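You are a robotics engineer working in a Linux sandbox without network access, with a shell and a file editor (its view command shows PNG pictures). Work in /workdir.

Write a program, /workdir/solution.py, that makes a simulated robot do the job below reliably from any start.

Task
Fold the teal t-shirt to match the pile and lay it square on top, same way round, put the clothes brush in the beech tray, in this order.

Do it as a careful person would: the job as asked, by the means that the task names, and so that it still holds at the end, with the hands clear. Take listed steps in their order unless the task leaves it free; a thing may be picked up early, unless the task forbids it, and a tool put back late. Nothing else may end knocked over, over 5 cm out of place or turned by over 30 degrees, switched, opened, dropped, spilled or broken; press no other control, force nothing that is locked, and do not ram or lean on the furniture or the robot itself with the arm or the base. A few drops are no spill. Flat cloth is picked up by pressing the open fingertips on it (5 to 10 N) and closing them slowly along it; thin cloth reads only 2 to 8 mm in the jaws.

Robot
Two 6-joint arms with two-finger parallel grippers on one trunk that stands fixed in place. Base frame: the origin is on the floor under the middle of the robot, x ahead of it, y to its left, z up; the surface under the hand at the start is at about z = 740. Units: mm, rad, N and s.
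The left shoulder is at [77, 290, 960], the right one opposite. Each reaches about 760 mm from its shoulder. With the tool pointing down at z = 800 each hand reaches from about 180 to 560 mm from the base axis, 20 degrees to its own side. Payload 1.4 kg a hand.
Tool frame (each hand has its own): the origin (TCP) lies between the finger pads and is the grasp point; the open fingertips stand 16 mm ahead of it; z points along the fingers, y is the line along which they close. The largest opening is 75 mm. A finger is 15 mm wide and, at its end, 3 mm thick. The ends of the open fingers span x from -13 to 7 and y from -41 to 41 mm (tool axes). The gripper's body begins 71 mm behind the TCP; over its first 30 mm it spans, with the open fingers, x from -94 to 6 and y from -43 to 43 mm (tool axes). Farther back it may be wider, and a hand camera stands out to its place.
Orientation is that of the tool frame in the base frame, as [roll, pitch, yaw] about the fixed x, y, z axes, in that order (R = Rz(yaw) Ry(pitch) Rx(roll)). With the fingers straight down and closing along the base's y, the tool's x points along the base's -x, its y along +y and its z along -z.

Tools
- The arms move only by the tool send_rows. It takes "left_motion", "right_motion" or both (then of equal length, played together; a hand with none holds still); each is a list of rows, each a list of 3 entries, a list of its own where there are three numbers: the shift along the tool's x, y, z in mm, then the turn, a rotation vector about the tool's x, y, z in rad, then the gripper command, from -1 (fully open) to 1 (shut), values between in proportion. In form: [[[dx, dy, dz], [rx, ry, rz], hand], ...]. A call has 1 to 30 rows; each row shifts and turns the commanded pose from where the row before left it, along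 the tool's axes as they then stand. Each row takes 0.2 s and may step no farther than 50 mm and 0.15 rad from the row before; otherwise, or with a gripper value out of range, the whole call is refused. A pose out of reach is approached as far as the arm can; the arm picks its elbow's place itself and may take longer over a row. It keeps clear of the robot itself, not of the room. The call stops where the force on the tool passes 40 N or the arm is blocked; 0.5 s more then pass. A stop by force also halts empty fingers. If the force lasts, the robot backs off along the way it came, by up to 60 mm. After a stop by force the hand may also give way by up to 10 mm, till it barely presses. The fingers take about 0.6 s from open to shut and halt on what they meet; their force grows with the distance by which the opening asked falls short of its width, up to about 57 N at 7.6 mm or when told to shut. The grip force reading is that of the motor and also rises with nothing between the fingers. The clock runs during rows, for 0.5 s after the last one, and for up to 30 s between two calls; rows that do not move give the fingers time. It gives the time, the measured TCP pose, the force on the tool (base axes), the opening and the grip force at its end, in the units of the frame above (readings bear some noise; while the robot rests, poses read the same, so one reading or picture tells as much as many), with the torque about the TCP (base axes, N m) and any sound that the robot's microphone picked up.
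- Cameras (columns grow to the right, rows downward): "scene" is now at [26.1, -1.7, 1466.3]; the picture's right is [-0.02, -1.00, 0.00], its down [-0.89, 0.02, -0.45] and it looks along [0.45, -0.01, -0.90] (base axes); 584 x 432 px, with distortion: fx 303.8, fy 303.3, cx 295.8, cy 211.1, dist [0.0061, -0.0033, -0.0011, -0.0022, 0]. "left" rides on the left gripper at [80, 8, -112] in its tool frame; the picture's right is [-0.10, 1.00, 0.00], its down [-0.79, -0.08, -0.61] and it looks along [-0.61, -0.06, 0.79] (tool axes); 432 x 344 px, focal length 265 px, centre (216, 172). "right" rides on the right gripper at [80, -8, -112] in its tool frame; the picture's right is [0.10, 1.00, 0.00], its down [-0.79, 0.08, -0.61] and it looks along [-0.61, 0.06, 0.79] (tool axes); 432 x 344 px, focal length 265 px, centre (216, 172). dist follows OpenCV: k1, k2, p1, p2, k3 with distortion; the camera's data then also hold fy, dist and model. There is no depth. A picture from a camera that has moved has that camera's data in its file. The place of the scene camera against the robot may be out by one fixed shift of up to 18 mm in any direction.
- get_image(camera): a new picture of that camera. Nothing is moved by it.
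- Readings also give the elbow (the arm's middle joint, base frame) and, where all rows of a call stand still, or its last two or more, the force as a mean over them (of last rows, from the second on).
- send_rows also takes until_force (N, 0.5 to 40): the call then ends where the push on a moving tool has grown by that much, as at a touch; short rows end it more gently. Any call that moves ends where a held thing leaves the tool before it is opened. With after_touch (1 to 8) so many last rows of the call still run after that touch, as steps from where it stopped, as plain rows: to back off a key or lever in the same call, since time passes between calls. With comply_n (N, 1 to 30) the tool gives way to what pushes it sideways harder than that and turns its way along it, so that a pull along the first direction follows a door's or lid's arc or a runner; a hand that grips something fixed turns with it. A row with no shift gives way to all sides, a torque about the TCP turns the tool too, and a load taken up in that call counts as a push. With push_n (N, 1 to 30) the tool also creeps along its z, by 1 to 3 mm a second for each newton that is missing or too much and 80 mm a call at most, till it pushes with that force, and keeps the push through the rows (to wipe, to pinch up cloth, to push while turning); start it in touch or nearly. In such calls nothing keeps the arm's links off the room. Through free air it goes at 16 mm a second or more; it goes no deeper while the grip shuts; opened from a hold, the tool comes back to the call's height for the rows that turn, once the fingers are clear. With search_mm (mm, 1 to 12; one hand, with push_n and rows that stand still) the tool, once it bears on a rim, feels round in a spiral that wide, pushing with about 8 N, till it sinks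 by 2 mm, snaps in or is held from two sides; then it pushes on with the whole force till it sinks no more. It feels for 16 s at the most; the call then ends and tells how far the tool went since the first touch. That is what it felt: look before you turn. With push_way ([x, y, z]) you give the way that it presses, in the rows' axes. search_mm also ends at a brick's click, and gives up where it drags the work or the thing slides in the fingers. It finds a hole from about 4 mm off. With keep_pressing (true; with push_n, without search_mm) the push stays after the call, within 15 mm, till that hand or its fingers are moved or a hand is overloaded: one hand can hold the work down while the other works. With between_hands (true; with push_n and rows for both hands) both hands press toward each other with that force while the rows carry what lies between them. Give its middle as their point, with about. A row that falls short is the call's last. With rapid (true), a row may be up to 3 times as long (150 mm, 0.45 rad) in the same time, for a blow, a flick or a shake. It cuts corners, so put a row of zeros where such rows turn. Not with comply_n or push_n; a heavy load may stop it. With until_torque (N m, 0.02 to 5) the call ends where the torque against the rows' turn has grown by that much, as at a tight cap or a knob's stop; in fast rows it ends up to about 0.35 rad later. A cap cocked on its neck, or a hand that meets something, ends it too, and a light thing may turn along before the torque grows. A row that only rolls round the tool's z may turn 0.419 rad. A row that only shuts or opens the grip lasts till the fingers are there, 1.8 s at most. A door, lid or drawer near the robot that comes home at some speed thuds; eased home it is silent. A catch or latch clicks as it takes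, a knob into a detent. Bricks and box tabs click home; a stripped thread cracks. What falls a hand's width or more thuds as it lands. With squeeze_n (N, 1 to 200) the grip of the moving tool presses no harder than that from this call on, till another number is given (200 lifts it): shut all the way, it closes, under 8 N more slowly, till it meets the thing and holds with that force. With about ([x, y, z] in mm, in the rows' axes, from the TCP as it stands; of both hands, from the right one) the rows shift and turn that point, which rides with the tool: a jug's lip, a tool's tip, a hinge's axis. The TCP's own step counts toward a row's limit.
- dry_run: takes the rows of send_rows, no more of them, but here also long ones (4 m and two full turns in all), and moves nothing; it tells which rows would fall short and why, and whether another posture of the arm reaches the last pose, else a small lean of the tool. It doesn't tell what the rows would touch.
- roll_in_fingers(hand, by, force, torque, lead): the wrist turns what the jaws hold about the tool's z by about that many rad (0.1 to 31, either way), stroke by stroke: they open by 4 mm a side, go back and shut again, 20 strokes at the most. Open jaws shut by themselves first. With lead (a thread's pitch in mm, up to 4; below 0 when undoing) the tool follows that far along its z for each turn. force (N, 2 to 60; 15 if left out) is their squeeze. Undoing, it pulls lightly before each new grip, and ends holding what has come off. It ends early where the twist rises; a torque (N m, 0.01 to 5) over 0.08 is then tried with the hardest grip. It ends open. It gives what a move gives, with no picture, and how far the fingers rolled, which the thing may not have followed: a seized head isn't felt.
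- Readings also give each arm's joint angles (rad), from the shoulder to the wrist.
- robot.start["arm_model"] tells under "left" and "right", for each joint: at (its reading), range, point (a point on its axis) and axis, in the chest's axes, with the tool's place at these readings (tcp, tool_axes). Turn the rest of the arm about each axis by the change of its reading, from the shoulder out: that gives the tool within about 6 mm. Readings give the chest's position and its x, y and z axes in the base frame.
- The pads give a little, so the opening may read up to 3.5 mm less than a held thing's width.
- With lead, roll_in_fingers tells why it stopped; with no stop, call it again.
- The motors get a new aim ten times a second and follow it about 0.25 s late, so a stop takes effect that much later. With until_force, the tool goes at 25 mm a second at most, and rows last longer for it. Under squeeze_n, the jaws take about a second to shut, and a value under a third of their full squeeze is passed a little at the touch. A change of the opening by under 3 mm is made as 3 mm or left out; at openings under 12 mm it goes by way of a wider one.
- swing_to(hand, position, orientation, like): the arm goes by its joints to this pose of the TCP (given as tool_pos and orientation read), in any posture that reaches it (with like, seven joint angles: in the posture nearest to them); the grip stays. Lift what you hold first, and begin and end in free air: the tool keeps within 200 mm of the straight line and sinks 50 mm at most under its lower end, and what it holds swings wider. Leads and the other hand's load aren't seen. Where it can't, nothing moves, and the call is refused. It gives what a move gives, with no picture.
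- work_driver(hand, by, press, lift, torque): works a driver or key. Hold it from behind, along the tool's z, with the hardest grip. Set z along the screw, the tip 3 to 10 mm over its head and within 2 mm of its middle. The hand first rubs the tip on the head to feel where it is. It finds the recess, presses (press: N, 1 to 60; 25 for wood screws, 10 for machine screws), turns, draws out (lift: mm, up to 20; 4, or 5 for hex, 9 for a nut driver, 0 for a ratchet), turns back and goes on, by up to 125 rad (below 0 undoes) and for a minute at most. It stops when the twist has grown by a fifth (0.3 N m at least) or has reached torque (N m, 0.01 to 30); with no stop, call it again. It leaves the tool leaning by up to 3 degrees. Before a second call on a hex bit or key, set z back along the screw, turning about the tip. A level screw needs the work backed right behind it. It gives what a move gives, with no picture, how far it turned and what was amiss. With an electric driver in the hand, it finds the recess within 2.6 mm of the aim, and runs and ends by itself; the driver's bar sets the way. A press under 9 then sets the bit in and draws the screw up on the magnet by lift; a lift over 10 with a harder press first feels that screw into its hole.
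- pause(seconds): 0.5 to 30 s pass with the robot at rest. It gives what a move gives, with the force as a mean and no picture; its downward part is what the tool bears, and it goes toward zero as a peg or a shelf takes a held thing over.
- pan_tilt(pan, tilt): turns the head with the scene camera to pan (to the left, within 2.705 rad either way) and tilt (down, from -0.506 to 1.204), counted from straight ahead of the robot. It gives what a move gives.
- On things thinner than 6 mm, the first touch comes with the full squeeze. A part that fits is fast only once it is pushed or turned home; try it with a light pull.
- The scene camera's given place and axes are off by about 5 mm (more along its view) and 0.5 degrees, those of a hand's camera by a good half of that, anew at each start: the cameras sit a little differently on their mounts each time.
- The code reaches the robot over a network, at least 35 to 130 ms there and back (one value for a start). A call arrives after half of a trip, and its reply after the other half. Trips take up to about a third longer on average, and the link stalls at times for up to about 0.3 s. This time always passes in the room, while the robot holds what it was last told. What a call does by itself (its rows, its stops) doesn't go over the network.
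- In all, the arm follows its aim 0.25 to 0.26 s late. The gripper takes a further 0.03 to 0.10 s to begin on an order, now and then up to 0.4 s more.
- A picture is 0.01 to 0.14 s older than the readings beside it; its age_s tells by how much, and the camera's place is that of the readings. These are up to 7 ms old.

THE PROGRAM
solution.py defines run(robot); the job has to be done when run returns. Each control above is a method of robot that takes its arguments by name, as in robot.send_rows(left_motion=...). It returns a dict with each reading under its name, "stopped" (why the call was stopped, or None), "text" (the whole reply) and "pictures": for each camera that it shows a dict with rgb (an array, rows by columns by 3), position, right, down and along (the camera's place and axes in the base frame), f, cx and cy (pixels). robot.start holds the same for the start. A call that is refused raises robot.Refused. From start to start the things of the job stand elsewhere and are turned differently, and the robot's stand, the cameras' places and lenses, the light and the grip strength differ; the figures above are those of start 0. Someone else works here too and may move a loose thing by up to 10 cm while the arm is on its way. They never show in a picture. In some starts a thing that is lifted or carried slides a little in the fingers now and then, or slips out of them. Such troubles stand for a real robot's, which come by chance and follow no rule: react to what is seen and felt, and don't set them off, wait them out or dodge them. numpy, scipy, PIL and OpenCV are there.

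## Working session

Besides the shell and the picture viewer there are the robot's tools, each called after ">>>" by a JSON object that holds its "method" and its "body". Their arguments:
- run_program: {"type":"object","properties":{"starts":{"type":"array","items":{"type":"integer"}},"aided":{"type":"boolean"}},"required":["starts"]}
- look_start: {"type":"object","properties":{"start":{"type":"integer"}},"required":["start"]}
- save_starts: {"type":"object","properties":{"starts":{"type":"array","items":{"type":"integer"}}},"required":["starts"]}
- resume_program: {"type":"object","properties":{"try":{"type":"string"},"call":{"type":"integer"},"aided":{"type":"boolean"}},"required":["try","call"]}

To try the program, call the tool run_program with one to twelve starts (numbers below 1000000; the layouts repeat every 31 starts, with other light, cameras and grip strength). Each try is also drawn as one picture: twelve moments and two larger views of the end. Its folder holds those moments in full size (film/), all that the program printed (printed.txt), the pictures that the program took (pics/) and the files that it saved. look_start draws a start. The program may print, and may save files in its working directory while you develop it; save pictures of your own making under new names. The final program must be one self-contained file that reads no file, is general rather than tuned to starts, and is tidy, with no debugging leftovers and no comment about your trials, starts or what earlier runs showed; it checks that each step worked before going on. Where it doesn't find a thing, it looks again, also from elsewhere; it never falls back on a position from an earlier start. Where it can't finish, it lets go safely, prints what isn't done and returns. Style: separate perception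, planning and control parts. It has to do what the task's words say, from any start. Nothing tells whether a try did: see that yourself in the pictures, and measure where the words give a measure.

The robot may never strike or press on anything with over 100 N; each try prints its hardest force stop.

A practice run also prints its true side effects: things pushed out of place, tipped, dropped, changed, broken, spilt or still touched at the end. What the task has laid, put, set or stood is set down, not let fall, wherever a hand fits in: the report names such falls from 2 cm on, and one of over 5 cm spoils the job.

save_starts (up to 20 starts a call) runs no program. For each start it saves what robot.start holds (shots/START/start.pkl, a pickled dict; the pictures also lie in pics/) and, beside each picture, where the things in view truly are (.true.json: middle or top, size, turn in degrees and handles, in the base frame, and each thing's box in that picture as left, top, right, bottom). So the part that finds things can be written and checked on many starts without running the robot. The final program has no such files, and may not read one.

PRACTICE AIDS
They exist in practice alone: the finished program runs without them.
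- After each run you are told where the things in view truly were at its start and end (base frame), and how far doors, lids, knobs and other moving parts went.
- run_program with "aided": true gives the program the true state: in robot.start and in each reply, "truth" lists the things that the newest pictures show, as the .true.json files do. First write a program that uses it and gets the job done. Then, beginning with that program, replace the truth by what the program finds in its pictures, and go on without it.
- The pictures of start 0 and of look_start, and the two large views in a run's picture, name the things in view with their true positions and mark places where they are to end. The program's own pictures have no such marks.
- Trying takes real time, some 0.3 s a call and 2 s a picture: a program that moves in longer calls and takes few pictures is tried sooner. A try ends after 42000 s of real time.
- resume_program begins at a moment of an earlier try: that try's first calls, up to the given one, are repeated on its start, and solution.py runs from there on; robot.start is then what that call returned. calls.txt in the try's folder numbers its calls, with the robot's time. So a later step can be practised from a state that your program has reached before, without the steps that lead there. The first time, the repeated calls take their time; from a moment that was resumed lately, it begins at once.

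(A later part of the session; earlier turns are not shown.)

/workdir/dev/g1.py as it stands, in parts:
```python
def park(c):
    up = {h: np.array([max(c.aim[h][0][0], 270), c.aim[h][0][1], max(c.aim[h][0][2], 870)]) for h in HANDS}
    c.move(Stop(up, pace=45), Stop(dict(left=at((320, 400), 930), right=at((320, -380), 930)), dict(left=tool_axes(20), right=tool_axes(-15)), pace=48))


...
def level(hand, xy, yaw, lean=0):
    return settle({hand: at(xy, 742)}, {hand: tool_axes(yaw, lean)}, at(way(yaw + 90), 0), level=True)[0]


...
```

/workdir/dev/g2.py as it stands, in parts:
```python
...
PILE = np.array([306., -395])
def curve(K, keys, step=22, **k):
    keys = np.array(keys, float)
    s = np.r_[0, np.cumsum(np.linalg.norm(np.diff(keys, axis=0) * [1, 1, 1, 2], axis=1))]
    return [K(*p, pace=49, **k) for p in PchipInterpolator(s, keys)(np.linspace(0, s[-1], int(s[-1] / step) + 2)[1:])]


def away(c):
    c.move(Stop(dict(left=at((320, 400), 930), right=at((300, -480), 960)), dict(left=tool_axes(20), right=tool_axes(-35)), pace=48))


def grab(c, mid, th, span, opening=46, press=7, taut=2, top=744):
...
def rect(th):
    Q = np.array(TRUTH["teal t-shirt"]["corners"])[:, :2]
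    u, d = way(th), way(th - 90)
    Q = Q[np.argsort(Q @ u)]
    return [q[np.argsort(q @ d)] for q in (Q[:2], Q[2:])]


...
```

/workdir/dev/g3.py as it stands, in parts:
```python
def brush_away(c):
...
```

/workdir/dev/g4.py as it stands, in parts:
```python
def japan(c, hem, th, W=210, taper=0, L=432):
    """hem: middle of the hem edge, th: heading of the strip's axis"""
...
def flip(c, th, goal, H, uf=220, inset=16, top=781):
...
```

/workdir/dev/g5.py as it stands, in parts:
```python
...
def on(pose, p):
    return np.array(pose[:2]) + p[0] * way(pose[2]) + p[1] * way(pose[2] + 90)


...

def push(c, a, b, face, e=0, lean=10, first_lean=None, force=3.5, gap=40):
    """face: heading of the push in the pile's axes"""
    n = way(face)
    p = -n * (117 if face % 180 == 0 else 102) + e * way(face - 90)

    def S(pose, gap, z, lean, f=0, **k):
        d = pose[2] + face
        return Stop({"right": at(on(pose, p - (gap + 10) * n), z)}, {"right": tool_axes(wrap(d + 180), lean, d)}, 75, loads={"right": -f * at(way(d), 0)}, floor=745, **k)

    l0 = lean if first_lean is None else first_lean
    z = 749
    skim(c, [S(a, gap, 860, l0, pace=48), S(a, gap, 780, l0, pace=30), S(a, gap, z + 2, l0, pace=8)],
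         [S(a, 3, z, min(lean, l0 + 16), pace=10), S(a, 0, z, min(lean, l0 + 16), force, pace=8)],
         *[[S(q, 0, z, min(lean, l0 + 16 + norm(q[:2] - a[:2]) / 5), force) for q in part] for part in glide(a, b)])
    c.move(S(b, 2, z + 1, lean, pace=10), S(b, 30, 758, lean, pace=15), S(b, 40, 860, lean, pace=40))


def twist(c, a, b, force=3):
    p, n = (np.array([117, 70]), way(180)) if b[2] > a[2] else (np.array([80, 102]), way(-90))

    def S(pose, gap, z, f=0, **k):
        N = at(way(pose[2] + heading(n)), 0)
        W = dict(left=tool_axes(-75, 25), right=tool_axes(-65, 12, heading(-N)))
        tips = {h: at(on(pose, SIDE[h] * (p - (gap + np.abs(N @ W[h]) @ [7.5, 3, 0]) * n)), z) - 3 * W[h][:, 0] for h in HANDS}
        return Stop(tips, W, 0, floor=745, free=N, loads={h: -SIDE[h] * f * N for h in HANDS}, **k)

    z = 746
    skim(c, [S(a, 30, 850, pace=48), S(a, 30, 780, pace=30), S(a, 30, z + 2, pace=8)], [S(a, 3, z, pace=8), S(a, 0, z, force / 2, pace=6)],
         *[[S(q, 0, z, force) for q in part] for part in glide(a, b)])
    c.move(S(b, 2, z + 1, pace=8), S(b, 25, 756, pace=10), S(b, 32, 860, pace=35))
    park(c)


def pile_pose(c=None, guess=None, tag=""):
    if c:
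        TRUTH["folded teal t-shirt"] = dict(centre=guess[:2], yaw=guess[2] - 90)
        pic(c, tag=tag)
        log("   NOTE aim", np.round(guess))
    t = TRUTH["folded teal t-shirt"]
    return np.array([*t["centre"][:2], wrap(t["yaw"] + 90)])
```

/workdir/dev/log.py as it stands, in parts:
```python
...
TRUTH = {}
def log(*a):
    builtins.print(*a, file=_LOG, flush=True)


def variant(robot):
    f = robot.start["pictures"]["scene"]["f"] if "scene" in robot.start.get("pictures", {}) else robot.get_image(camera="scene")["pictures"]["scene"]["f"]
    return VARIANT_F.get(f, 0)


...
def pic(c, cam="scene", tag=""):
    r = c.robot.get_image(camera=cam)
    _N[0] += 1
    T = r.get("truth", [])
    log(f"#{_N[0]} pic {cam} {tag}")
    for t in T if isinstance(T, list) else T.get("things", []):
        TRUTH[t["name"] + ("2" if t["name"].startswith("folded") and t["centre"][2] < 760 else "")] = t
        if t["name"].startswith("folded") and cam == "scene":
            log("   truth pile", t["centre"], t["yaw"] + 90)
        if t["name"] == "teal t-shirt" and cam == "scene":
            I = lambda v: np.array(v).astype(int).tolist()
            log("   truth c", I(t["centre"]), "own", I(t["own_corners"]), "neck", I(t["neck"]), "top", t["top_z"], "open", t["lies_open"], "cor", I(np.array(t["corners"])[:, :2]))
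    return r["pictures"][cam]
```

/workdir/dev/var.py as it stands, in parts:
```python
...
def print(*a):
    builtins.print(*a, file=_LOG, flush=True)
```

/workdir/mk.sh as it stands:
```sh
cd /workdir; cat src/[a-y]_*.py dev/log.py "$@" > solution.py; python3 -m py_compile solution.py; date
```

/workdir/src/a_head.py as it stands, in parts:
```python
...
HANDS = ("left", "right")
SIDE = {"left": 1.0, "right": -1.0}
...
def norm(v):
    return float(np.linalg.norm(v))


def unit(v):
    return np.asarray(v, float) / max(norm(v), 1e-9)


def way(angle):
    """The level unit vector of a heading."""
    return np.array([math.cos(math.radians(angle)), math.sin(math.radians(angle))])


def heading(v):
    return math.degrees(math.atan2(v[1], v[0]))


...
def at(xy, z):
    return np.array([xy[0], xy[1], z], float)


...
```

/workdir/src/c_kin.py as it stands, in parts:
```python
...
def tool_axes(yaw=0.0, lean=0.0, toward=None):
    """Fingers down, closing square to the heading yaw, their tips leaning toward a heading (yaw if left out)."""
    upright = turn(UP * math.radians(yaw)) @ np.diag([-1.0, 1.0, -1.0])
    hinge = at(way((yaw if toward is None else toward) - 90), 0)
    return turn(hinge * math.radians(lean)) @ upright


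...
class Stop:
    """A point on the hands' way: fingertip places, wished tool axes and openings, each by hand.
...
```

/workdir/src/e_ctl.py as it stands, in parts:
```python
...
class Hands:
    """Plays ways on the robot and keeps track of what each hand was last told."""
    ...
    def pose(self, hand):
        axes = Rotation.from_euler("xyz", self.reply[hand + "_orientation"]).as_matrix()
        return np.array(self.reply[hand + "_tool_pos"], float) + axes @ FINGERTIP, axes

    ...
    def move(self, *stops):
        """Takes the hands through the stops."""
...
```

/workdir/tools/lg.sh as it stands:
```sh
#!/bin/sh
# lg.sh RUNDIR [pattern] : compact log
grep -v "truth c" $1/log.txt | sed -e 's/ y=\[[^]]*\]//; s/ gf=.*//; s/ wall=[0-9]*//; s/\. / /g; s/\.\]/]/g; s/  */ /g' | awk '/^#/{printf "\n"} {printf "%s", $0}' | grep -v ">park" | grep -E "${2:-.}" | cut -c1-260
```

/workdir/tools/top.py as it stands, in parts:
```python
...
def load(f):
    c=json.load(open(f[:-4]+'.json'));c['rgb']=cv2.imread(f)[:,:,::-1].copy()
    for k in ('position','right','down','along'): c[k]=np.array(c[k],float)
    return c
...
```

```bash
cd /workdir && sed -i 's/first_lean=None, force=3.5/first_lean=None, force=2.4/; s/def twist(c, a, b, force=3)/def twist(c, a, b, force=2)/; s/tool_axes(wrap(d + 180), lean, d)/tool_axes(wrap(d + 177), lean, d)/' dev/g5.py && cat > dev/e19.py <<'EOF'


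def run(robot):
    v = variant(robot)
    log("variant", v)
    c = Hands(robot)
    cx, psi = [(320, 85), (345, 80), (385, 88), (345, 90)][v % 4]
    work, u = np.array([cx, -175., psi]), way(psi)
    near = np.array([*on(work, (-45, 0)), psi])
    try:
        park(c)
        brush_away(c)
        japan(c, work[:2] + 132 * u - 8 * way(psi - 90), psi - 2, 216, 40)
        mid = (315, -220, 25)
        push(c, (*PILE, -2), mid, 90, 35, first_lean=-14)
        park(c)
        twist(c, pile_pose(c, mid, "pushed"), near)
        p = pile_pose(c, near, "turned")
        a, b = rect(psi)
        go = ((a - p[:2]) @ way(p[2])).min() - 120
        push(c, p, (*on(p, (go, 0)), p[2]), 0)
        park(c)
        p = pile_pose(c, work, "butt")
        flip(c, p[2], p[:2] - 100 * way(p[2]), 125, top=778)
        twist(c, pile_pose(), (310, -190, -2), 2.6)
        p = pile_pose(c, (310, -190, -2), "back")
        push(c, p, (*PILE, -2), -90, lean=18, force=3.2)
        away(c)
        pile_pose(c, (*PILE, -2), "end")
    except Trouble:
        pic(c, tag="abort")
EOF
sh mk.sh dev/g1.py dev/g2.py dev/g3.py dev/g4.py dev/g5.py dev/e19.py; python3 tools/fake.py 0 31 62 93 2>&1 | grep -E "!!|Error|end|line"
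```

```text
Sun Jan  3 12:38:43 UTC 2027
#64 pic scene end
   !! PLATE call 104 left 9 [303. 195. 728.]
#127 pic scene end
   !! PLATE call 168 left 11 [292. 188. 728.]
#191 pic scene end
   !! GAP call 232 10 [251. 180. 735.] [422. 160. 702.]
#255 pic scene end
```

>>> {"method": "run_program", "body": {"starts": [0,31,62,93], "aided": true}}

```text
start 0: the program ran to its end; ended at 146 s after 55 calls; force stops 0; side effects: tee pile was pushed out of place; picture: runs/028_start0/film.png
truly, at the start (base frame, mm): teal t-shirt middle [384.0, 37.0, 747.0], its own corners (two of the hem, then the upper outer ends) [[220.0, 198.0, 742.0], [202.0, -86.0, 742.0], [418.0, -202.0, 743.0], [496.0, 262.0, 743.0]], the middle of its top edge [573.0, 9.0, 746.0], 67% lying open; clothes brush middle [303.0, 333.0, 756.0], turned 114.0 degrees; tee tray top [519.0, -367.0, 745.0], turned -95.0 degrees; folded teal t-shirt middle [306.0, -395.0, 771.0], turned -91.0 degrees; folded teal t-shirt middle [303.0, -392.0, 750.0], turned -93.0 degrees
truly, at the end (base frame, mm): teal t-shirt middle [395.0, -218.0, 793.0], its own corners (two of the hem, then the upper outer ends) [[435.0, -170.0, 789.0], [464.0, -199.0, 790.0], [416.0, -132.0, 789.0], [490.0, -205.0, 793.0]], the middle of its top edge [501.0, -148.0, 755.0], 29% lying open; clothes brush middle [264.0, 561.0, 756.0], turned 114.0 degrees; tee tray top [524.0, -375.0, 745.0], turned -96.0 degrees; folded teal t-shirt middle [389.0, -216.0, 771.0], turned -52.0 degrees; wheel knob middle [420.0, 530.0, 749.0], turned -90.0 degrees; folded teal t-shirt middle [390.0, -208.0, 750.0], turned -50.0 degrees; beech tray middle [524.0, -375.0, 752.0], turned -96.0 degrees; yellow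 slider middle [422.0, 602.0, 757.0], turned -102.0 degrees; stop peg middle [495.0, 630.0, 755.0], turned -90.0 degrees

start 31: the program ran to its end; ended at 166 s after 62 calls; force stops 0; side effects: none; picture: runs/028_start31/film.png
truly, at the start (base frame, mm): teal t-shirt middle [384.0, 37.0, 747.0], its own corners (two of the hem, then the upper outer ends) [[220.0, 198.0, 742.0], [202.0, -86.0, 742.0], [418.0, -202.0, 743.0], [496.0, 262.0, 743.0]], the middle of its top edge [573.0, 9.0, 746.0], 67% lying open; clothes brush middle [303.0, 333.0, 756.0], turned 114.0 degrees; tee tray top [519.0, -367.0, 745.0], turned -95.0 degrees; folded teal t-shirt middle [306.0, -395.0, 771.0], turned -91.0 degrees; folded teal t-shirt middle [303.0, -392.0, 750.0], turned -93.0 degrees; beech tray middle [519.0, -367.0, 752.0], turned -95.0 degrees
truly, at the end (base frame, mm): teal t-shirt middle [311.0, -399.0, 792.0], its own corners (two of the hem, then the upper outer ends) [[396.0, -427.0, 789.0], [375.0, -475.0, 791.0], [379.0, -376.0, 791.0], [367.0, -453.0, 793.0]], the middle of its top edge [431.0, -419.0, 766.0], 30% lying open; clothes brush middle [262.0, 562.0, 756.0], turned 114.0 degrees; tee tray top [519.0, -367.0, 745.0], turned -95.0 degrees; folded teal t-shirt middle [304.0, -394.0, 771.0], turned -101.0 degrees; folded teal t-shirt middle [312.0, -397.0, 750.0], turned -97.0 degrees; wheel knob middle [420.0, 530.0, 749.0], turned -90.0 degrees; yellow slider middle [422.0, 602.0, 757.0], turned -102.0 degrees; beech tray middle [519.0, -367.0, 752.0], turned -95.0 degrees; red slider middle [422.0, 685.0, 757.0], turned -82.0 degrees; blue slider middle [422.0, 768.0, 757.0], turned -85.0 degrees; treat wheel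 middle [520.0, 730.0, 749.0], turned -90.0 degrees

start 62: the program ran to its end; ended at 164 s after 65 calls; force stops 0; side effects: tee pile was pushed out of place; tee pile was pushed out of place; picture: runs/028_start62/film.png
truly, at the start (base frame, mm): teal t-shirt middle [384.0, 37.0, 747.0], its own corners (two of the hem, then the upper outer ends) [[220.0, 198.0, 742.0], [202.0, -86.0, 742.0], [418.0, -202.0, 743.0], [496.0, 262.0, 743.0]], the middle of its top edge [573.0, 9.0, 746.0], 67% lying open; clothes brush middle [303.0, 333.0, 756.0], turned 114.0 degrees; tee tray top [519.0, -367.0, 745.0], turned -95.0 degrees; folded teal t-shirt middle [306.0, -395.0, 771.0], turned -91.0 degrees; folded teal t-shirt middle [303.0, -392.0, 750.0], turned -93.0 degrees; beech tray middle [519.0, -367.0, 752.0], turned -95.0 degrees; wheel knob middle [420.0, 530.0, 749.0], turned -90.0 degrees
truly, at the end (base frame, mm): teal t-shirt middle [449.0, -389.0, 789.0], its own corners (two of the hem, then the upper outer ends) [[509.0, -344.0, 782.0], [534.0, -384.0, 768.0], [479.0, -313.0, 789.0], [535.0, -404.0, 783.0]], the middle of its top edge [565.0, -334.0, 751.0], 28% lying open; clothes brush middle [263.0, 563.0, 756.0], turned 115.0 degrees; tee tray top [539.0, -546.0, 745.0], turned -101.0 degrees; folded teal t-shirt middle [380.0, -392.0, 771.0], turned -65.0 degrees; wheel knob middle [420.0, 530.0, 749.0], turned -90.0 degrees; folded teal t-shirt middle [422.0, -365.0, 750.0], turned -43.0 degrees; yellow slider middle [422.0, 602.0, 757.0], turned -102.0 degrees; beech tray middle [539.0, -546.0, 752.0], turned -101.0 degrees; red slider middle [422.0, 685.0, 757.0], turned -82.0 degrees; blue slider middle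 [422.0, 768.0, 757.0], turned -85.0 degrees; treat wheel middle [520.0, 730.0, 749.0], turned -90.0 degrees

start 93: the program ran to its end; ended at 166 s after 65 calls; force stops 0; side effects: none; picture: runs/028_start93/film.png
truly, at the start (base frame, mm): teal t-shirt middle [384.0, 37.0, 747.0], its own corners (two of the hem, then the upper outer ends) [[220.0, 198.0, 742.0], [202.0, -86.0, 742.0], [418.0, -202.0, 743.0], [496.0, 262.0, 743.0]], the middle of its top edge [573.0, 9.0, 746.0], 67% lying open; clothes brush middle [303.0, 333.0, 756.0], turned 114.0 degrees; tee tray top [519.0, -367.0, 745.0], turned -95.0 degrees; folded teal t-shirt middle [306.0, -395.0, 771.0], turned -91.0 degrees; folded teal t-shirt middle [303.0, -392.0, 750.0], turned -93.0 degrees; beech tray middle [519.0, -367.0, 752.0], turned -95.0 degrees
truly, at the end (base frame, mm): teal t-shirt middle [303.0, -398.0, 792.0], its own corners (two of the hem, then the upper outer ends) [[370.0, -402.0, 788.0], [372.0, -448.0, 789.0], [382.0, -360.0, 792.0], [369.0, -459.0, 795.0]], the middle of its top edge [427.0, -433.0, 758.0], 29% lying open; clothes brush middle [261.0, 561.0, 756.0], turned 115.0 degrees; tee tray top [506.0, -512.0, 745.0], turned -35.0 degrees; folded teal t-shirt middle [288.0, -389.0, 771.0], turned -102.0 degrees; folded teal t-shirt middle [310.0, -395.0, 750.0], turned -97.0 degrees; wheel knob middle [420.0, 530.0, 749.0], turned -90.0 degrees; yellow slider middle [422.0, 602.0, 757.0], turned -102.0 degrees; beech tray middle [506.0, -512.0, 752.0], turned -35.0 degrees; red slider middle [422.0, 685.0, 757.0], turned -82.0 degrees; blue slider middle [422.0, 768.0, 757.0], turned -85.0 degrees; treat wheel middle [520.0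, 730.0, 749.0], turned -90.0 degrees
```

```bash
cd /workdir && for s in 0 31 62 93; do echo == $s; sh tools/lg.sh runs/028_start$s "pic scene|TEXT"| sed -e 's/truth pile//g; s/\.0//g'; done; python3 tools/raw.py 028 butt:150,650,-450,480,745 laid:150,650,-450,100,790 back:150,650,-450,100,790 -w 400
```

```text
== 0
#16 pic scene strip  [306, -395, 771] -1  [303, -392, 750] -3
#25 pic scene pushed  [287, -236, 771] 36  [286, -244, 750] 32 NOTE aim [ 315 -220 25]
#33 pic scene turned  [326, -225, 771] 92  [332, -218, 750] 85 NOTE aim [ 316 -220 85]
#39 pic scene butt  [322, -183, 771] 97  [322, -175, 750] 91 NOTE aim [ 320 -175 85]NOTE strip 85.3 [333 -51] 185 209
#46 pic scene laid  [322, -183, 771] 97  [322, -175, 750] 91
#47 twist>skim t=131.2  l tip=[ 178 -115 845] err=[-0 8 96] rot=31 z=[ 0.1 -0.3 -0.95] F=[-1 4 0] op=0 r tip=[ 469 -251 852] err=[ -0 -3 105] rot=1 z=[-0.2 -03 -0.98] F=[-7 -1 -0] op=0 TEXT ["left hand out of reach, approached as far as the arm can: row 
#48 twist>skim t=133.6  l tip=[ 192 -119 785] err=[-22 0 47] rot=4 z=[-04 -0.28 -0.96] F=[-1 3 1] op=0 r tip=[ 456 -250 845] err=[ 24 2 110] rot=2 z=[-0.21 -03 -0.98] F=[ 4 -1 -0] op=0 TEXT ["left hand out of reach, approached as far as the arm can: ro
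#55 pic scene abort  [389, -216, 771] 38  [390, -208, 750] 40
== 31
#15 pic scene strip  [306, -395, 771] -1  [303, -392, 750] -3
#24 pic scene pushed  [287, -235, 771] 36  [287, -242, 750] 32 NOTE aim [ 315 -220 25]
#31 pic scene turned  [336, -226, 771] 83  [346, -218, 750] 78 NOTE aim [ 337 -219 80]
#37 pic scene butt  [338, -175, 771] 88  [344, -171, 750] 84 NOTE aim [ 345 -175 80]NOTE strip 80 [370 -50.5] 182 221
#44 pic scene laid  [337, -179, 771] 87  [344, -172, 750] 84
#53 pic scene back  [318, -202, 771] -8  [327, -201, 750] -4 NOTE aim [ 310 -190 -2]
#62 pic scene end  [304, -394, 771] -11  [312, -397, 750] -7 NOTE aim [ 306 -395 -2]
== 62
#16 pic scene strip  [306, -395, 771] -1  [303, -392, 750] -3
#25 pic scene pushed  [286, -239, 771] 36  [286, -246, 750] 32 NOTE aim [ 315 -220 25]
#33 pic scene turned  [358, -228, 771] 88  [362, -224, 750] 78 NOTE aim [ 383 -220 88]
#40 pic scene butt  [357, -162, 771] 98  [352, -160, 750] 89 NOTE aim [ 385 -175 88]NOTE strip 88.7 [388.5 -44.5] 183 212
#47 pic scene laid  [342, -215, 771] 90  [350, -175, 750] 87
#56 pic scene back  [356, -203, 771] 1  [402, -209, 750] 31 NOTE aim [ 310 -190 -2]
#65 pic scene end  [380, -392, 771] 25  [422, -365, 750] 47 NOTE aim [ 306 -395 -2]
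== 93
#16 pic scene strip  [306, -395, 771] -1  [303, -392, 750] -3
#25 pic scene pushed  [287, -235, 771] 35  [287, -243, 750] 32 NOTE aim [ 315 -220 25]
#33 pic scene turned  [346, -226, 771] 95  [347, -218, 750] 89 NOTE aim [ 345 -220 90]
#39 pic scene butt  [338, -180, 771] 100  [334, -171, 750] 95 NOTE aim [ 345 -175 90]NOTE strip 90.3 [346.5 -50.5] 185 205
#46 pic scene laid  [338, -198, 771] 100  [334, -171, 750] 95
#56 pic scene back  [321, -201, 771] -7  [344, -202, 750] -1 NOTE aim [ 310 -190 -2]
#65 pic scene end  [288, -389, 771] -12  [310, -395, 750] -7 NOTE aim [ 306 -395 -2]
```

View /workdir/v/a.png

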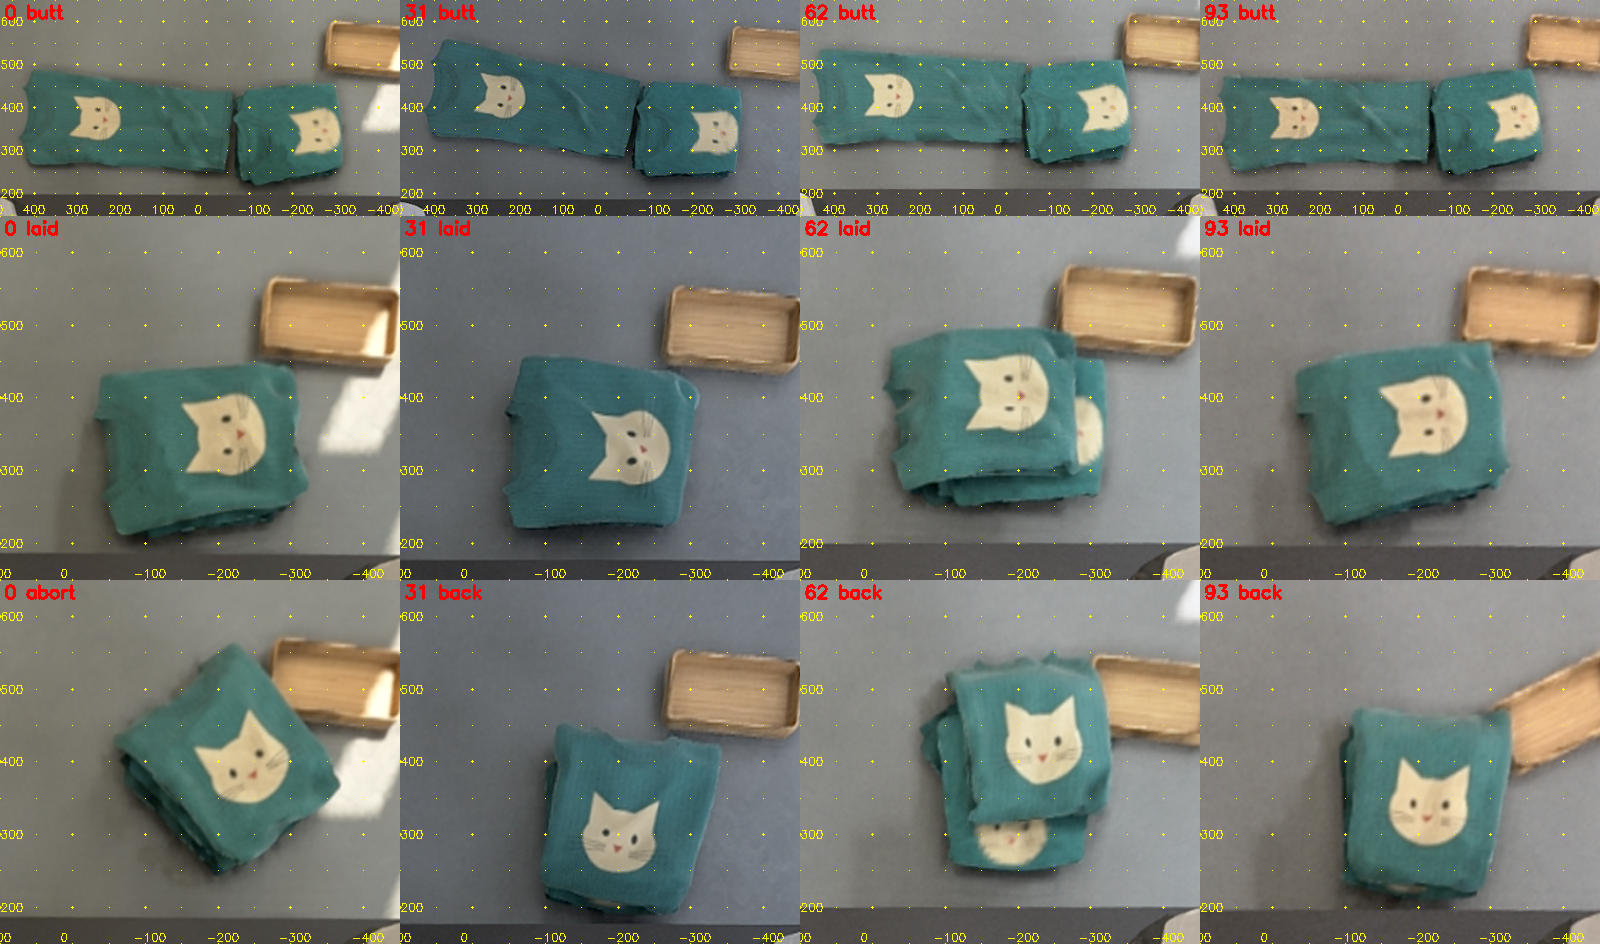

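```bash
cd /workdir && sed -n 40p runs/028_start62/calls.txt && cat > dev/e20.py <<'EOF'


def flip(c, th, goal, H, uf=220, inset=16, top=781):
    a, b = rect(th)
    th0, th = th, heading(b.mean(0) - a.mean(0))
    u = way(th)
    W = (norm(a[1] - a[0]) + norm(b[1] - b[0])) / 2
    K, m, L = grab(c, a.mean(0) + uf * u, th, W - 2 * inset, opening=42)
    D = goal - m
    F = lambda t, h: (*(m + t * D), 740 + h, th + t * (th0 - th))
    e = top - 740
    S = [K(*F(0.01, 25), pace=10), *curve(K, [F(0.01, 25), F(0.2, 0.8 * H), F(0.5, H), F(0.78, max(0.8 * H, e + 32)), F(1, e + 22)], 20)]
    for part in np.array_split(np.array(S, object), 8):
        c.move(*part)
        pic(c, "left")
        pic(c, "scene")
    c.move(K(*F(1, e + 24), opening=32, rows=3, floor=top), K(*F(1.012, e + 55), L=L + 20, pace=10), K(*F(0.96, e + 95), L=L + 40))
    park(c)
    pic(c, tag="laid")


def run(robot):
    c = Hands(robot)
    p = pile_pose(c, (350, -175, 88), "butt")
    flip(c, p[2], p[:2] - 100 * way(p[2]), 125, top=778)
EOF
sh mk.sh dev/g1.py dev/g2.py dev/g3.py dev/g4.py dev/g5.py dev/e20.py
```

```text
40 99.8 s get_image
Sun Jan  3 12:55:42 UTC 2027
```

>>> {"method": "resume_program", "body": {"try": "028_start62", "call": 40, "aided": true}}

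```text
start 62: the program ran to its end; ended at 129 s after 30 calls; force stops 0; side effects: tee pile was pushed out of place; tee pile was pushed out of place; picture: runs/029_start62/film.png
truly, at the start (base frame, mm): teal t-shirt middle [384.0, 37.0, 747.0], its own corners (two of the hem, then the upper outer ends) [[220.0, 198.0, 742.0], [202.0, -86.0, 742.0], [418.0, -202.0, 743.0], [496.0, 262.0, 743.0]], the middle of its top edge [573.0, 9.0, 746.0], 67% lying open; clothes brush middle [303.0, 333.0, 756.0], turned 114.0 degrees; tee tray top [519.0, -367.0, 745.0], turned -95.0 degrees; folded teal t-shirt middle [306.0, -395.0, 771.0], turned -91.0 degrees; folded teal t-shirt middle [303.0, -392.0, 750.0], turned -93.0 degrees; beech tray middle [519.0, -367.0, 752.0], turned -95.0 degrees; wheel knob middle [420.0, 530.0, 749.0], turned -90.0 degrees
truly, at the end (base frame, mm): teal t-shirt middle [380.0, -162.0, 788.0], its own corners (two of the hem, then the upper outer ends) [[356.0, -87.0, 772.0], [410.0, -87.0, 770.0], [337.0, -97.0, 786.0], [435.0, -93.0, 782.0]], the middle of its top edge [383.0, -41.0, 742.0], 28% lying open; clothes brush middle [263.0, 563.0, 756.0], turned 115.0 degrees; tee tray top [519.0, -367.0, 745.0], turned -95.0 degrees; folded teal t-shirt middle [341.0, -224.0, 771.0], turned 0.0 degrees; wheel knob middle [420.0, 530.0, 749.0], turned -90.0 degrees; beech tray middle [519.0, -367.0, 752.0], turned -95.0 degrees; folded teal t-shirt middle [351.0, -171.0, 750.0], turned -3.0 degrees; yellow slider middle [422.0, 602.0, 757.0], turned -102.0 degrees; red slider middle [422.0, 685.0, 757.0], turned -82.0 degrees; blue slider middle [422.0, 768.0, 757.0], turned -85.0 degrees; treat wheel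 middle [520.0, 730.0, 749.0], turned -90.0 degrees
```

```bash
cd /workdir && grep -E "truth|l tip" runs/029_start62/log.txt | sed -e 's/err.*F=/F=/; s/\.0//g; s/ open.*//' | cut -c1-140 | tail -36; python3 - <<'EOF'
import glob,cv2,numpy as np
L=sorted(glob.glob('/workdir/runs/029_start62/pics/*left.png'))[-8:]
S=sorted(glob.glob('/workdir/runs/029_start62/pics/*scene.png'))[-9:-1]
a=[cv2.resize(cv2.imread(f),(380,302)) for f in L]
cv2.imwrite('/workdir/v/a.png',np.vstack([np.hstack(a[:4]),np.hstack(a[4:])]))
EOF
```

```text
   truth c [400, 165, 758] own [[380, -37, 742], [419, -42, 742], [350, 274, 741], [463, 282, 745]] neck [420, 354, 742] top 819
   truth pile [357, -162, 771] 98
   truth pile [352, -160, 750] 89
    l tip=[322.  87. 840.] F=[-0.  3. -0.] op=2 gf=57
   truth c [400, 121, 767] own [[380, -37, 742], [419, -42, 742], [352, 210, 741], [465, 218, 745]] neck [423, 291, 742] top 848
   truth pile [357, -162, 771] 98
   truth pile [352, -160, 750] 89
    l tip=[319.  29. 856.] F=[-2.  4. -1.] op=2 gf=57
   truth c [399, 68, 775] own [[380, -37, 742], [419, -42, 742], [353, 136, 741], [463, 147, 746]] neck [422, 220, 742] top 866
   truth pile [357, -162, 771] 98
   truth pile [352, -160, 750] 89
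    l tip=[315. -34. 864.] F=[ 0.  1. -1.] op=2 gf=57
   truth c [398, 14, 781] own [[380, -37, 742], [418, -43, 742], [354, 67, 741], [462, 79, 748]] neck [420, 154, 742] top 875
   truth pile [357, -162, 771] 98
   truth pile [352, -160, 750] 89
    l tip=[311. -93. 857.] F=[-2.  7. -0.] op=2 gf=57
   truth c [396, -25, 784] own [[380, -37, 741], [418, -43, 742], [358, 32, 741], [459, 34, 747]] neck [419, 109, 742] top 871
   truth pile [357, -162, 771] 98
   truth pile [352, -160, 750] 89
    l tip=[ 308. -152.  843.] F=[-2.  8. -1.] op=2 gf=57
   truth c [390, -66, 787] own [[373, -20, 742], [416, -36, 741], [350, -12, 757], [448, -13, 753]] neck [407, 61, 742] top 857
   truth pile [357, -162, 771] 98
   truth pile [352, -160, 750] 89
    l tip=[ 303. -208.  825.] F=[ 2. -2. -1.] op=2 gf=57
   truth c [386, -109, 789] own [[366, -38, 764], [416, -43, 759], [346, -44, 779], [444, -43, 775]] neck [396, 14, 742] top 840
   truth pile [351, -179, 771] 93
   truth pile [352, -166, 750] 88
    l tip=[ 299. -270.  805.] F=[-3.  8.  3.] op=2 gf=57
   truth c [379, -163, 788] own [[355, -87, 773], [409, -87, 770], [336, -98, 786], [434, -93, 783]] neck [383, -41, 742] top 817
   truth pile [341, -224, 771] 90
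   truth pile [351, -171, 750] 87
    l tip=[ 280. -255.  871.] F=[ 1. -3. -1.] op=32.5 gf=0
    l tip=[319. 400. 928.] F=[-3. -1. -2.] op=32.5 gf=0
   truth c [380, -162, 788] own [[356, -87, 772], [410, -87, 770], [337, -97, 786], [435, -93, 782]] neck [383, -41, 742] top 813
   truth pile [341, -224, 771] 90
   truth pile [351, -171, 750] 87
```

View /workdir/v/a.png

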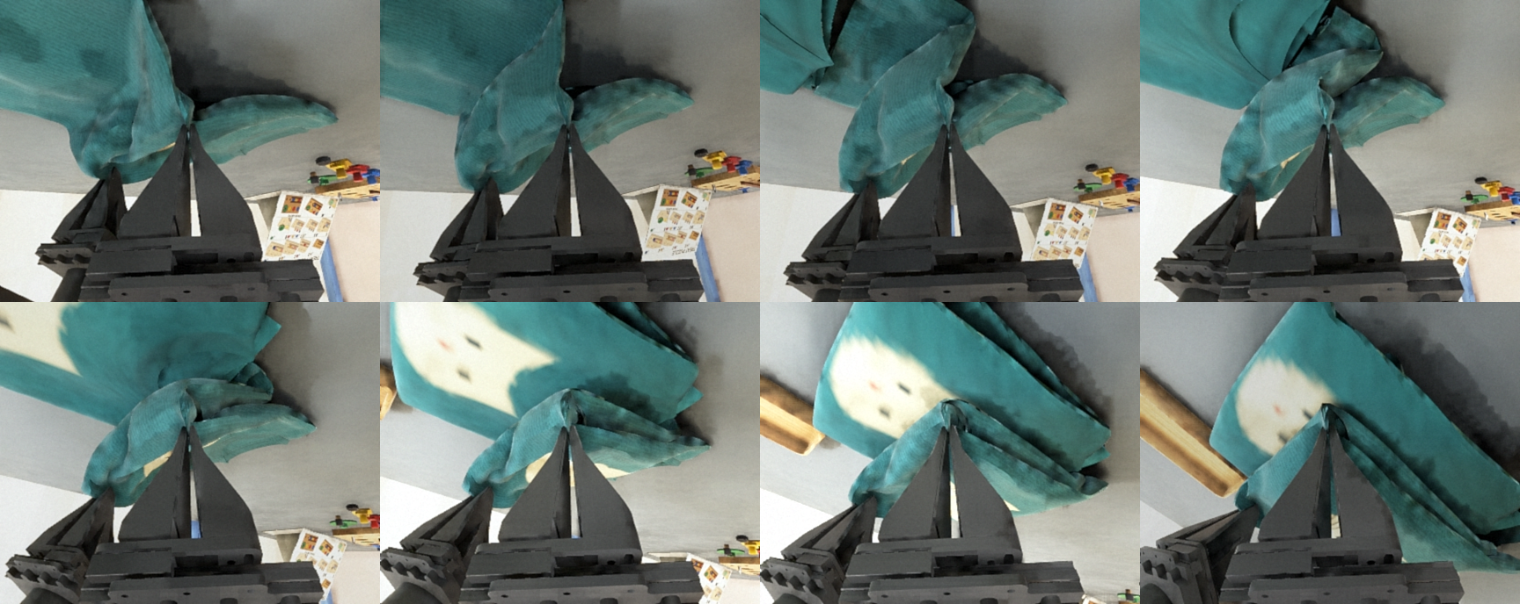

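```bash
cd /workdir && python3 - <<'EOF'
s=open('/workdir/dev/e20.py').read()
s=s.replace("F(0.2, 0.8 * H), F(0.5, H), F(0.78, max(0.8 * H, e + 32)), F(1, e + 22)","F(0.2, 100), F(0.5, 140), F(0.72, 152), F(0.9, 118), F(1, e + 22)")
s=s.replace("""    for part in np.array_split(np.array(S, object), 8):
        c.move(*part)
        pic(c, "left")
""","""    for part in (S[:-7], S[-7:-4], S[-4:]):
        c.move(*part)
""")
open('/workdir/dev/e20.py','w').write(s)
EOF
sh mk.sh dev/g1.py dev/g2.py dev/g3.py dev/g4.py dev/g5.py dev/e20.py
```

```text
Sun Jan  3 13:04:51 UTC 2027
```

>>> {"method": "resume_program", "body": {"try": "028_start62", "call": 40, "aided": true}}

```text
start 62: the program ran to its end; ended at 126 s after 12 calls; force stops 0; side effects: tee pile was pushed out of place; picture: runs/030_start62/film.png
truly, at the start (base frame, mm): teal t-shirt middle [384.0, 37.0, 747.0], its own corners (two of the hem, then the upper outer ends) [[220.0, 198.0, 742.0], [202.0, -86.0, 742.0], [418.0, -202.0, 743.0], [496.0, 262.0, 743.0]], the middle of its top edge [573.0, 9.0, 746.0], 67% lying open; clothes brush middle [303.0, 333.0, 756.0], turned 114.0 degrees; tee tray top [519.0, -367.0, 745.0], turned -95.0 degrees; folded teal t-shirt middle [306.0, -395.0, 771.0], turned -91.0 degrees; folded teal t-shirt middle [303.0, -392.0, 750.0], turned -93.0 degrees; beech tray middle [519.0, -367.0, 752.0], turned -95.0 degrees; wheel knob middle [420.0, 530.0, 749.0], turned -90.0 degrees
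truly, at the end (base frame, mm): teal t-shirt middle [379.0, -164.0, 792.0], its own corners (two of the hem, then the upper outer ends) [[351.0, -89.0, 791.0], [405.0, -83.0, 789.0], [345.0, -94.0, 793.0], [431.0, -91.0, 796.0]], the middle of its top edge [390.0, -27.0, 775.0], 29% lying open; clothes brush middle [263.0, 563.0, 756.0], turned 115.0 degrees; tee tray top [519.0, -367.0, 745.0], turned -95.0 degrees; wheel knob middle [420.0, 530.0, 749.0], turned -90.0 degrees; folded teal t-shirt middle [357.0, -162.0, 771.0], turned 8.0 degrees; beech tray middle [519.0, -367.0, 752.0], turned -95.0 degrees; folded teal t-shirt middle [352.0, -160.0, 750.0], turned -1.0 degrees; yellow slider middle [422.0, 602.0, 757.0], turned -102.0 degrees; stop peg middle [495.0, 630.0, 755.0], turned -90.0 degrees; red slider middle [422.0, 685.0, 757.0], turned -82.0 degrees; blue slider middle [422.0, 768.0, 757.0], turned -85.0 degrees; treat wheel middle [520.0, 730.0, 749.0], turned -90.0 degrees
```

```bash
cd /workdir && grep -E "truth|l tip" runs/030_start62/log.txt | sed -e 's/err.*F=/F=/; s/\.0//g; s/ own.* neck/ neck/' | cut -c1-170 | tail -17
```

```text
    l tip=[ 306. -164.  884.] F=[ 3. -5.  0.] op=2 gf=57
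   truth c [388, -87, 809] neck [411, 26, 742] top 901 open 0.25 cor [[455, -176], [519, -5], [299, 30], [288, -185]]
   truth pile [357, -162, 771] 98
   truth pile [352, -160, 750] 89
    l tip=[ 302. -219.  859.] F=[-2.  8. -1.] op=2 gf=58
   truth c [384, -132, 802] neck [405, -17, 747] top 877 open 0.26 cor [[455, -223], [498, -24], [293, -12], [287, -239]]
   truth pile [357, -162, 771] 98
   truth pile [352, -160, 750] 89
    l tip=[ 300. -270.  805.] F=[-1.  6.  2.] op=2 gf=57
   truth c [379, -165, 792] neck [390, -27, 775] top 817 open 0.29 cor [[280, -284], [457, -269], [487, -43], [279, -37]]
   truth pile [357, -162, 771] 98
   truth pile [352, -160, 750] 89
    l tip=[ 281. -254.  871.] F=[ 2. -5. -1.] op=32.2 gf=0
    l tip=[318. 399. 929.] F=[-3. -2. -2.] op=32.2 gf=0
   truth c [379, -164, 792] neck [390, -27, 775] top 818 open 0.29 cor [[284, -289], [460, -277], [486, -43], [279, -37]]
   truth pile [357, -162, 771] 98
   truth pile [352, -160, 750] 89
```

```bash
cd /workdir && python3 - <<'EOF'
import json,glob,numpy as np
for k in range(20):
    T=json.load(open(glob.glob(f'/workdir/shots/{k}/pics/*scene.true.json')[0]))
    T=T if isinstance(T,list) else T['things']
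    for f in glob.glob(f'/workdir/shots/{k}/pics/*[tg]*t.true.json'):
        U=json.load(open(f));T+=U if isinstance(U,list) else U['things']
    g=lambda n:next((t for t in T if t['name']==n),None)
    s=g('teal t-shirt');o=np.array(s['own_corners'])[:,:2];n=np.array(s['neck'][:2])
    e=(o[0]-o[1])/np.linalg.norm(o[0]-o[1]);u=np.array([e[1],-e[0]])
    hem=o[0]-85*e+12*u; sh=n+83*e-9*u
    c=lambda n:(np.array(g(n)['centre'][:2]).astype(int).tolist()+[int(g(n)['yaw'])]) if g(n) else None
    print(k,'hem',hem.round(),int(np.linalg.norm(hem-[60,-300])),'sh',sh.round(),int(np.linalg.norm(sh-[60,300])),'rel',[(int((p-o[0])@u),int((p-o[0])@e)) for p in (o[1],o[3],n)],'P',c('folded teal t-shirt'),'T',c('beech tray'),'B',c('clothes brush'),'K',(c('wheel knob') or [0])[:2])
EOF
cat > dev/e21.py <<'EOF'


import pickle
DATA = {}


def park(c):
    up = {h: np.array([max(c.aim[h][0][0], 270), c.aim[h][0][1], max(c.aim[h][0][2], 880)]) for h in HANDS}
    c.move(Stop(up, pace=45), Stop({h: at((330, 350 * SIDE[h]), 1090) for h in HANDS}, {h: tool_axes(10 * SIDE[h], 40) for h in HANDS}, pace=48))


def shot(c, cam, tag):
    DATA[tag] = (pic(c, cam, tag), {h: c.pose(h) for h in HANDS}, dict(TRUTH))


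def run(robot):
    c = Hands(robot)
    park(c)
    shot(c, "scene", "scene")
    s = TRUTH["teal t-shirt"]
    o, n = np.array(s["own_corners"])[:, :2], np.array(s["neck"][:2])
    e = unit(o[0] - o[1])
    u = np.array([e[1], -e[0]])
    P = lambda n: np.array(TRUTH[n]["centre"][:2])
    try:
        c.move(Stop(dict(left=at(P("clothes brush"), 830), right=at(P("beech tray"), 850)), dict(left=tool_axes(0), right=tool_axes(0)), 75, pace=48))
        shot(c, "left", "brush")
        shot(c, "right", "tray")
        shot(c, "scene", "hover")
        park(c)
        p = o[0] - 85 * e + 12 * u
        c.move(Stop(dict(right=at(p + (40, 0), 900)), level("right", p, 5), 38, pace=48), Stop(dict(right=at(p, 785)), level("right", p, 5)))
        shot(c, "right", "hem")
        park(c)
        p = n + 83 * e - 9 * u
        c.move(Stop(dict(left=at(p, 785)), level("left", p, 0), 38, pace=48))
        shot(c, "left", "shoulder")
    except Trouble:
        pass
    pickle.dump(DATA, open("data.pkl", "wb"))
EOF
sh mk.sh dev/g1.py dev/e21.py
```

```text
0 hem [227. 112.] 444 sh [569.  92.] 549 rel [(0, -284), (271, 81), (364, -166)] P [306, -395, -91] T None B [303, 333, 114] K [0]
1 hem [281. 131.] 484 sh [623. 110.] 594 rel [(0, -284), (271, 81), (364, -167)] P [311, -351, -85] T [575, -381, -78] B [266, 273, -1] K [0]
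2 hem [265. 143.] 488 sh [608. 118.] 577 rel [(0, -284), (271, 82), (364, -166)] P [313, -376, -87] T [524, -376, -88] B [289, 319, -147] K [0]
3 hem [341. 136.] 519 sh [684. 107.] 653 rel [(0, -284), (270, 82), (365, -166)] P [411, -357, -89] T None B [392, 383, 70] K [0]
4 hem [293. 171.] 525 sh [635. 151.] 594 rel [(0, -284), (271, 81), (364, -166)] P [359, -341, -90] T None B [423, 406, -74] K [0]
5 hem [277. 163.] 511 sh [619. 142.] 581 rel [(0, -285), (271, 80), (364, -167)] P [361, -311, -89] T None B [455, 420, 103] K [0]
6 hem [302. 137.] 499 sh [642.  88.] 619 rel [(0, -285), (270, 81), (364, -166)] P [310, -354, -92] T [619, -286, -120] B [281, 395, 95] K [420, 530]
7 hem [268. 159.] 504 sh [612. 129.] 578 rel [(0, -284), (270, 82), (366, -167)] P [307, -304, -89] T [550, -203, -100] B [424, 396, 6] K [420, 580]
8 hem [334. 161.] 536 sh [677. 183.] 627 rel [(0, -284), (270, 81), (364, -166)] P [357, -292, -91] T None B [487, 446, -88] K [470, 580]
9 hem [227.  62.] 398 sh [569.  42.] 570 rel [(0, -284), (271, 81), (364, -166)] P [312, -393, -84] T [609, -296, -89] B [549, 315, 99] K [420, 480]
10 hem [222. 235.] 559 sh [566. 217.] 512 rel [(0, -284), (270, 81), (364, -166)] P [312, -294, -88] T [531, -172, -100] B [310, 463, -21] K [0]
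11 hem [360. 174.] 561 sh [703. 148.] 660 rel [(0, -284), (271, 82), (364, -166)] P [411, -302, -91] T None B [431, 441, -138] K [0]
12 hem [277. 113.] 466 sh [619.  92.] 596 rel [(0, -285), (271, 80), (364, -167)] P [361, -416, -89] T [625, -296, -76] B [429, 329, 33] K [470, 530]
13 hem [273. 129.] 479 sh [615. 105.] 588 rel [(0, -284), (270, 82), (364, -166)] P [361, -343, -87] T None B [400, 425, -41] K [0]
14 hem [296. 155.] 512 sh [639. 133.] 602 rel [(0, -284), (270, 82), (364, -165)] P [361, -311, -89] T None B [371, 373, -37] K [470, 580]
15 hem [211.  52.] 382 sh [555.  38.] 559 rel [(0, -284), (271, 82), (364, -165)] P [301, -420, -88] T None B [351, 287, 56] K [420, 480]
16 hem [354.  28.] 440 sh [697.  -5.] 705 rel [(0, -284), (271, 82), (364, -165)] P [357, -476, -87] T None B [460, 302, -80] K [470, 430]
17 hem [308. 156.] 518 sh [651. 148.] 610 rel [(0, -285), (271, 81), (364, -167)] P [356, -302, -88] T [601, -346, -100] B [445, 414, 134] K [0]
18 hem [227.  62.] 398 sh [569.  42.] 570 rel [(0, -284), (271, 81), (364, -166)] P [305, -397, -89] T [610, -385, -95] B [454, 258, 87] K [420, 480]
19 hem [307.   7.] 394 sh [650. -15.] 668 rel [(0, -284), (270, 82), (364, -165)] P [362, -475, -91] T [623, -361, -62] B [366, 276, -103] K [470, 430]
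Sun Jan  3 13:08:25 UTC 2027
```

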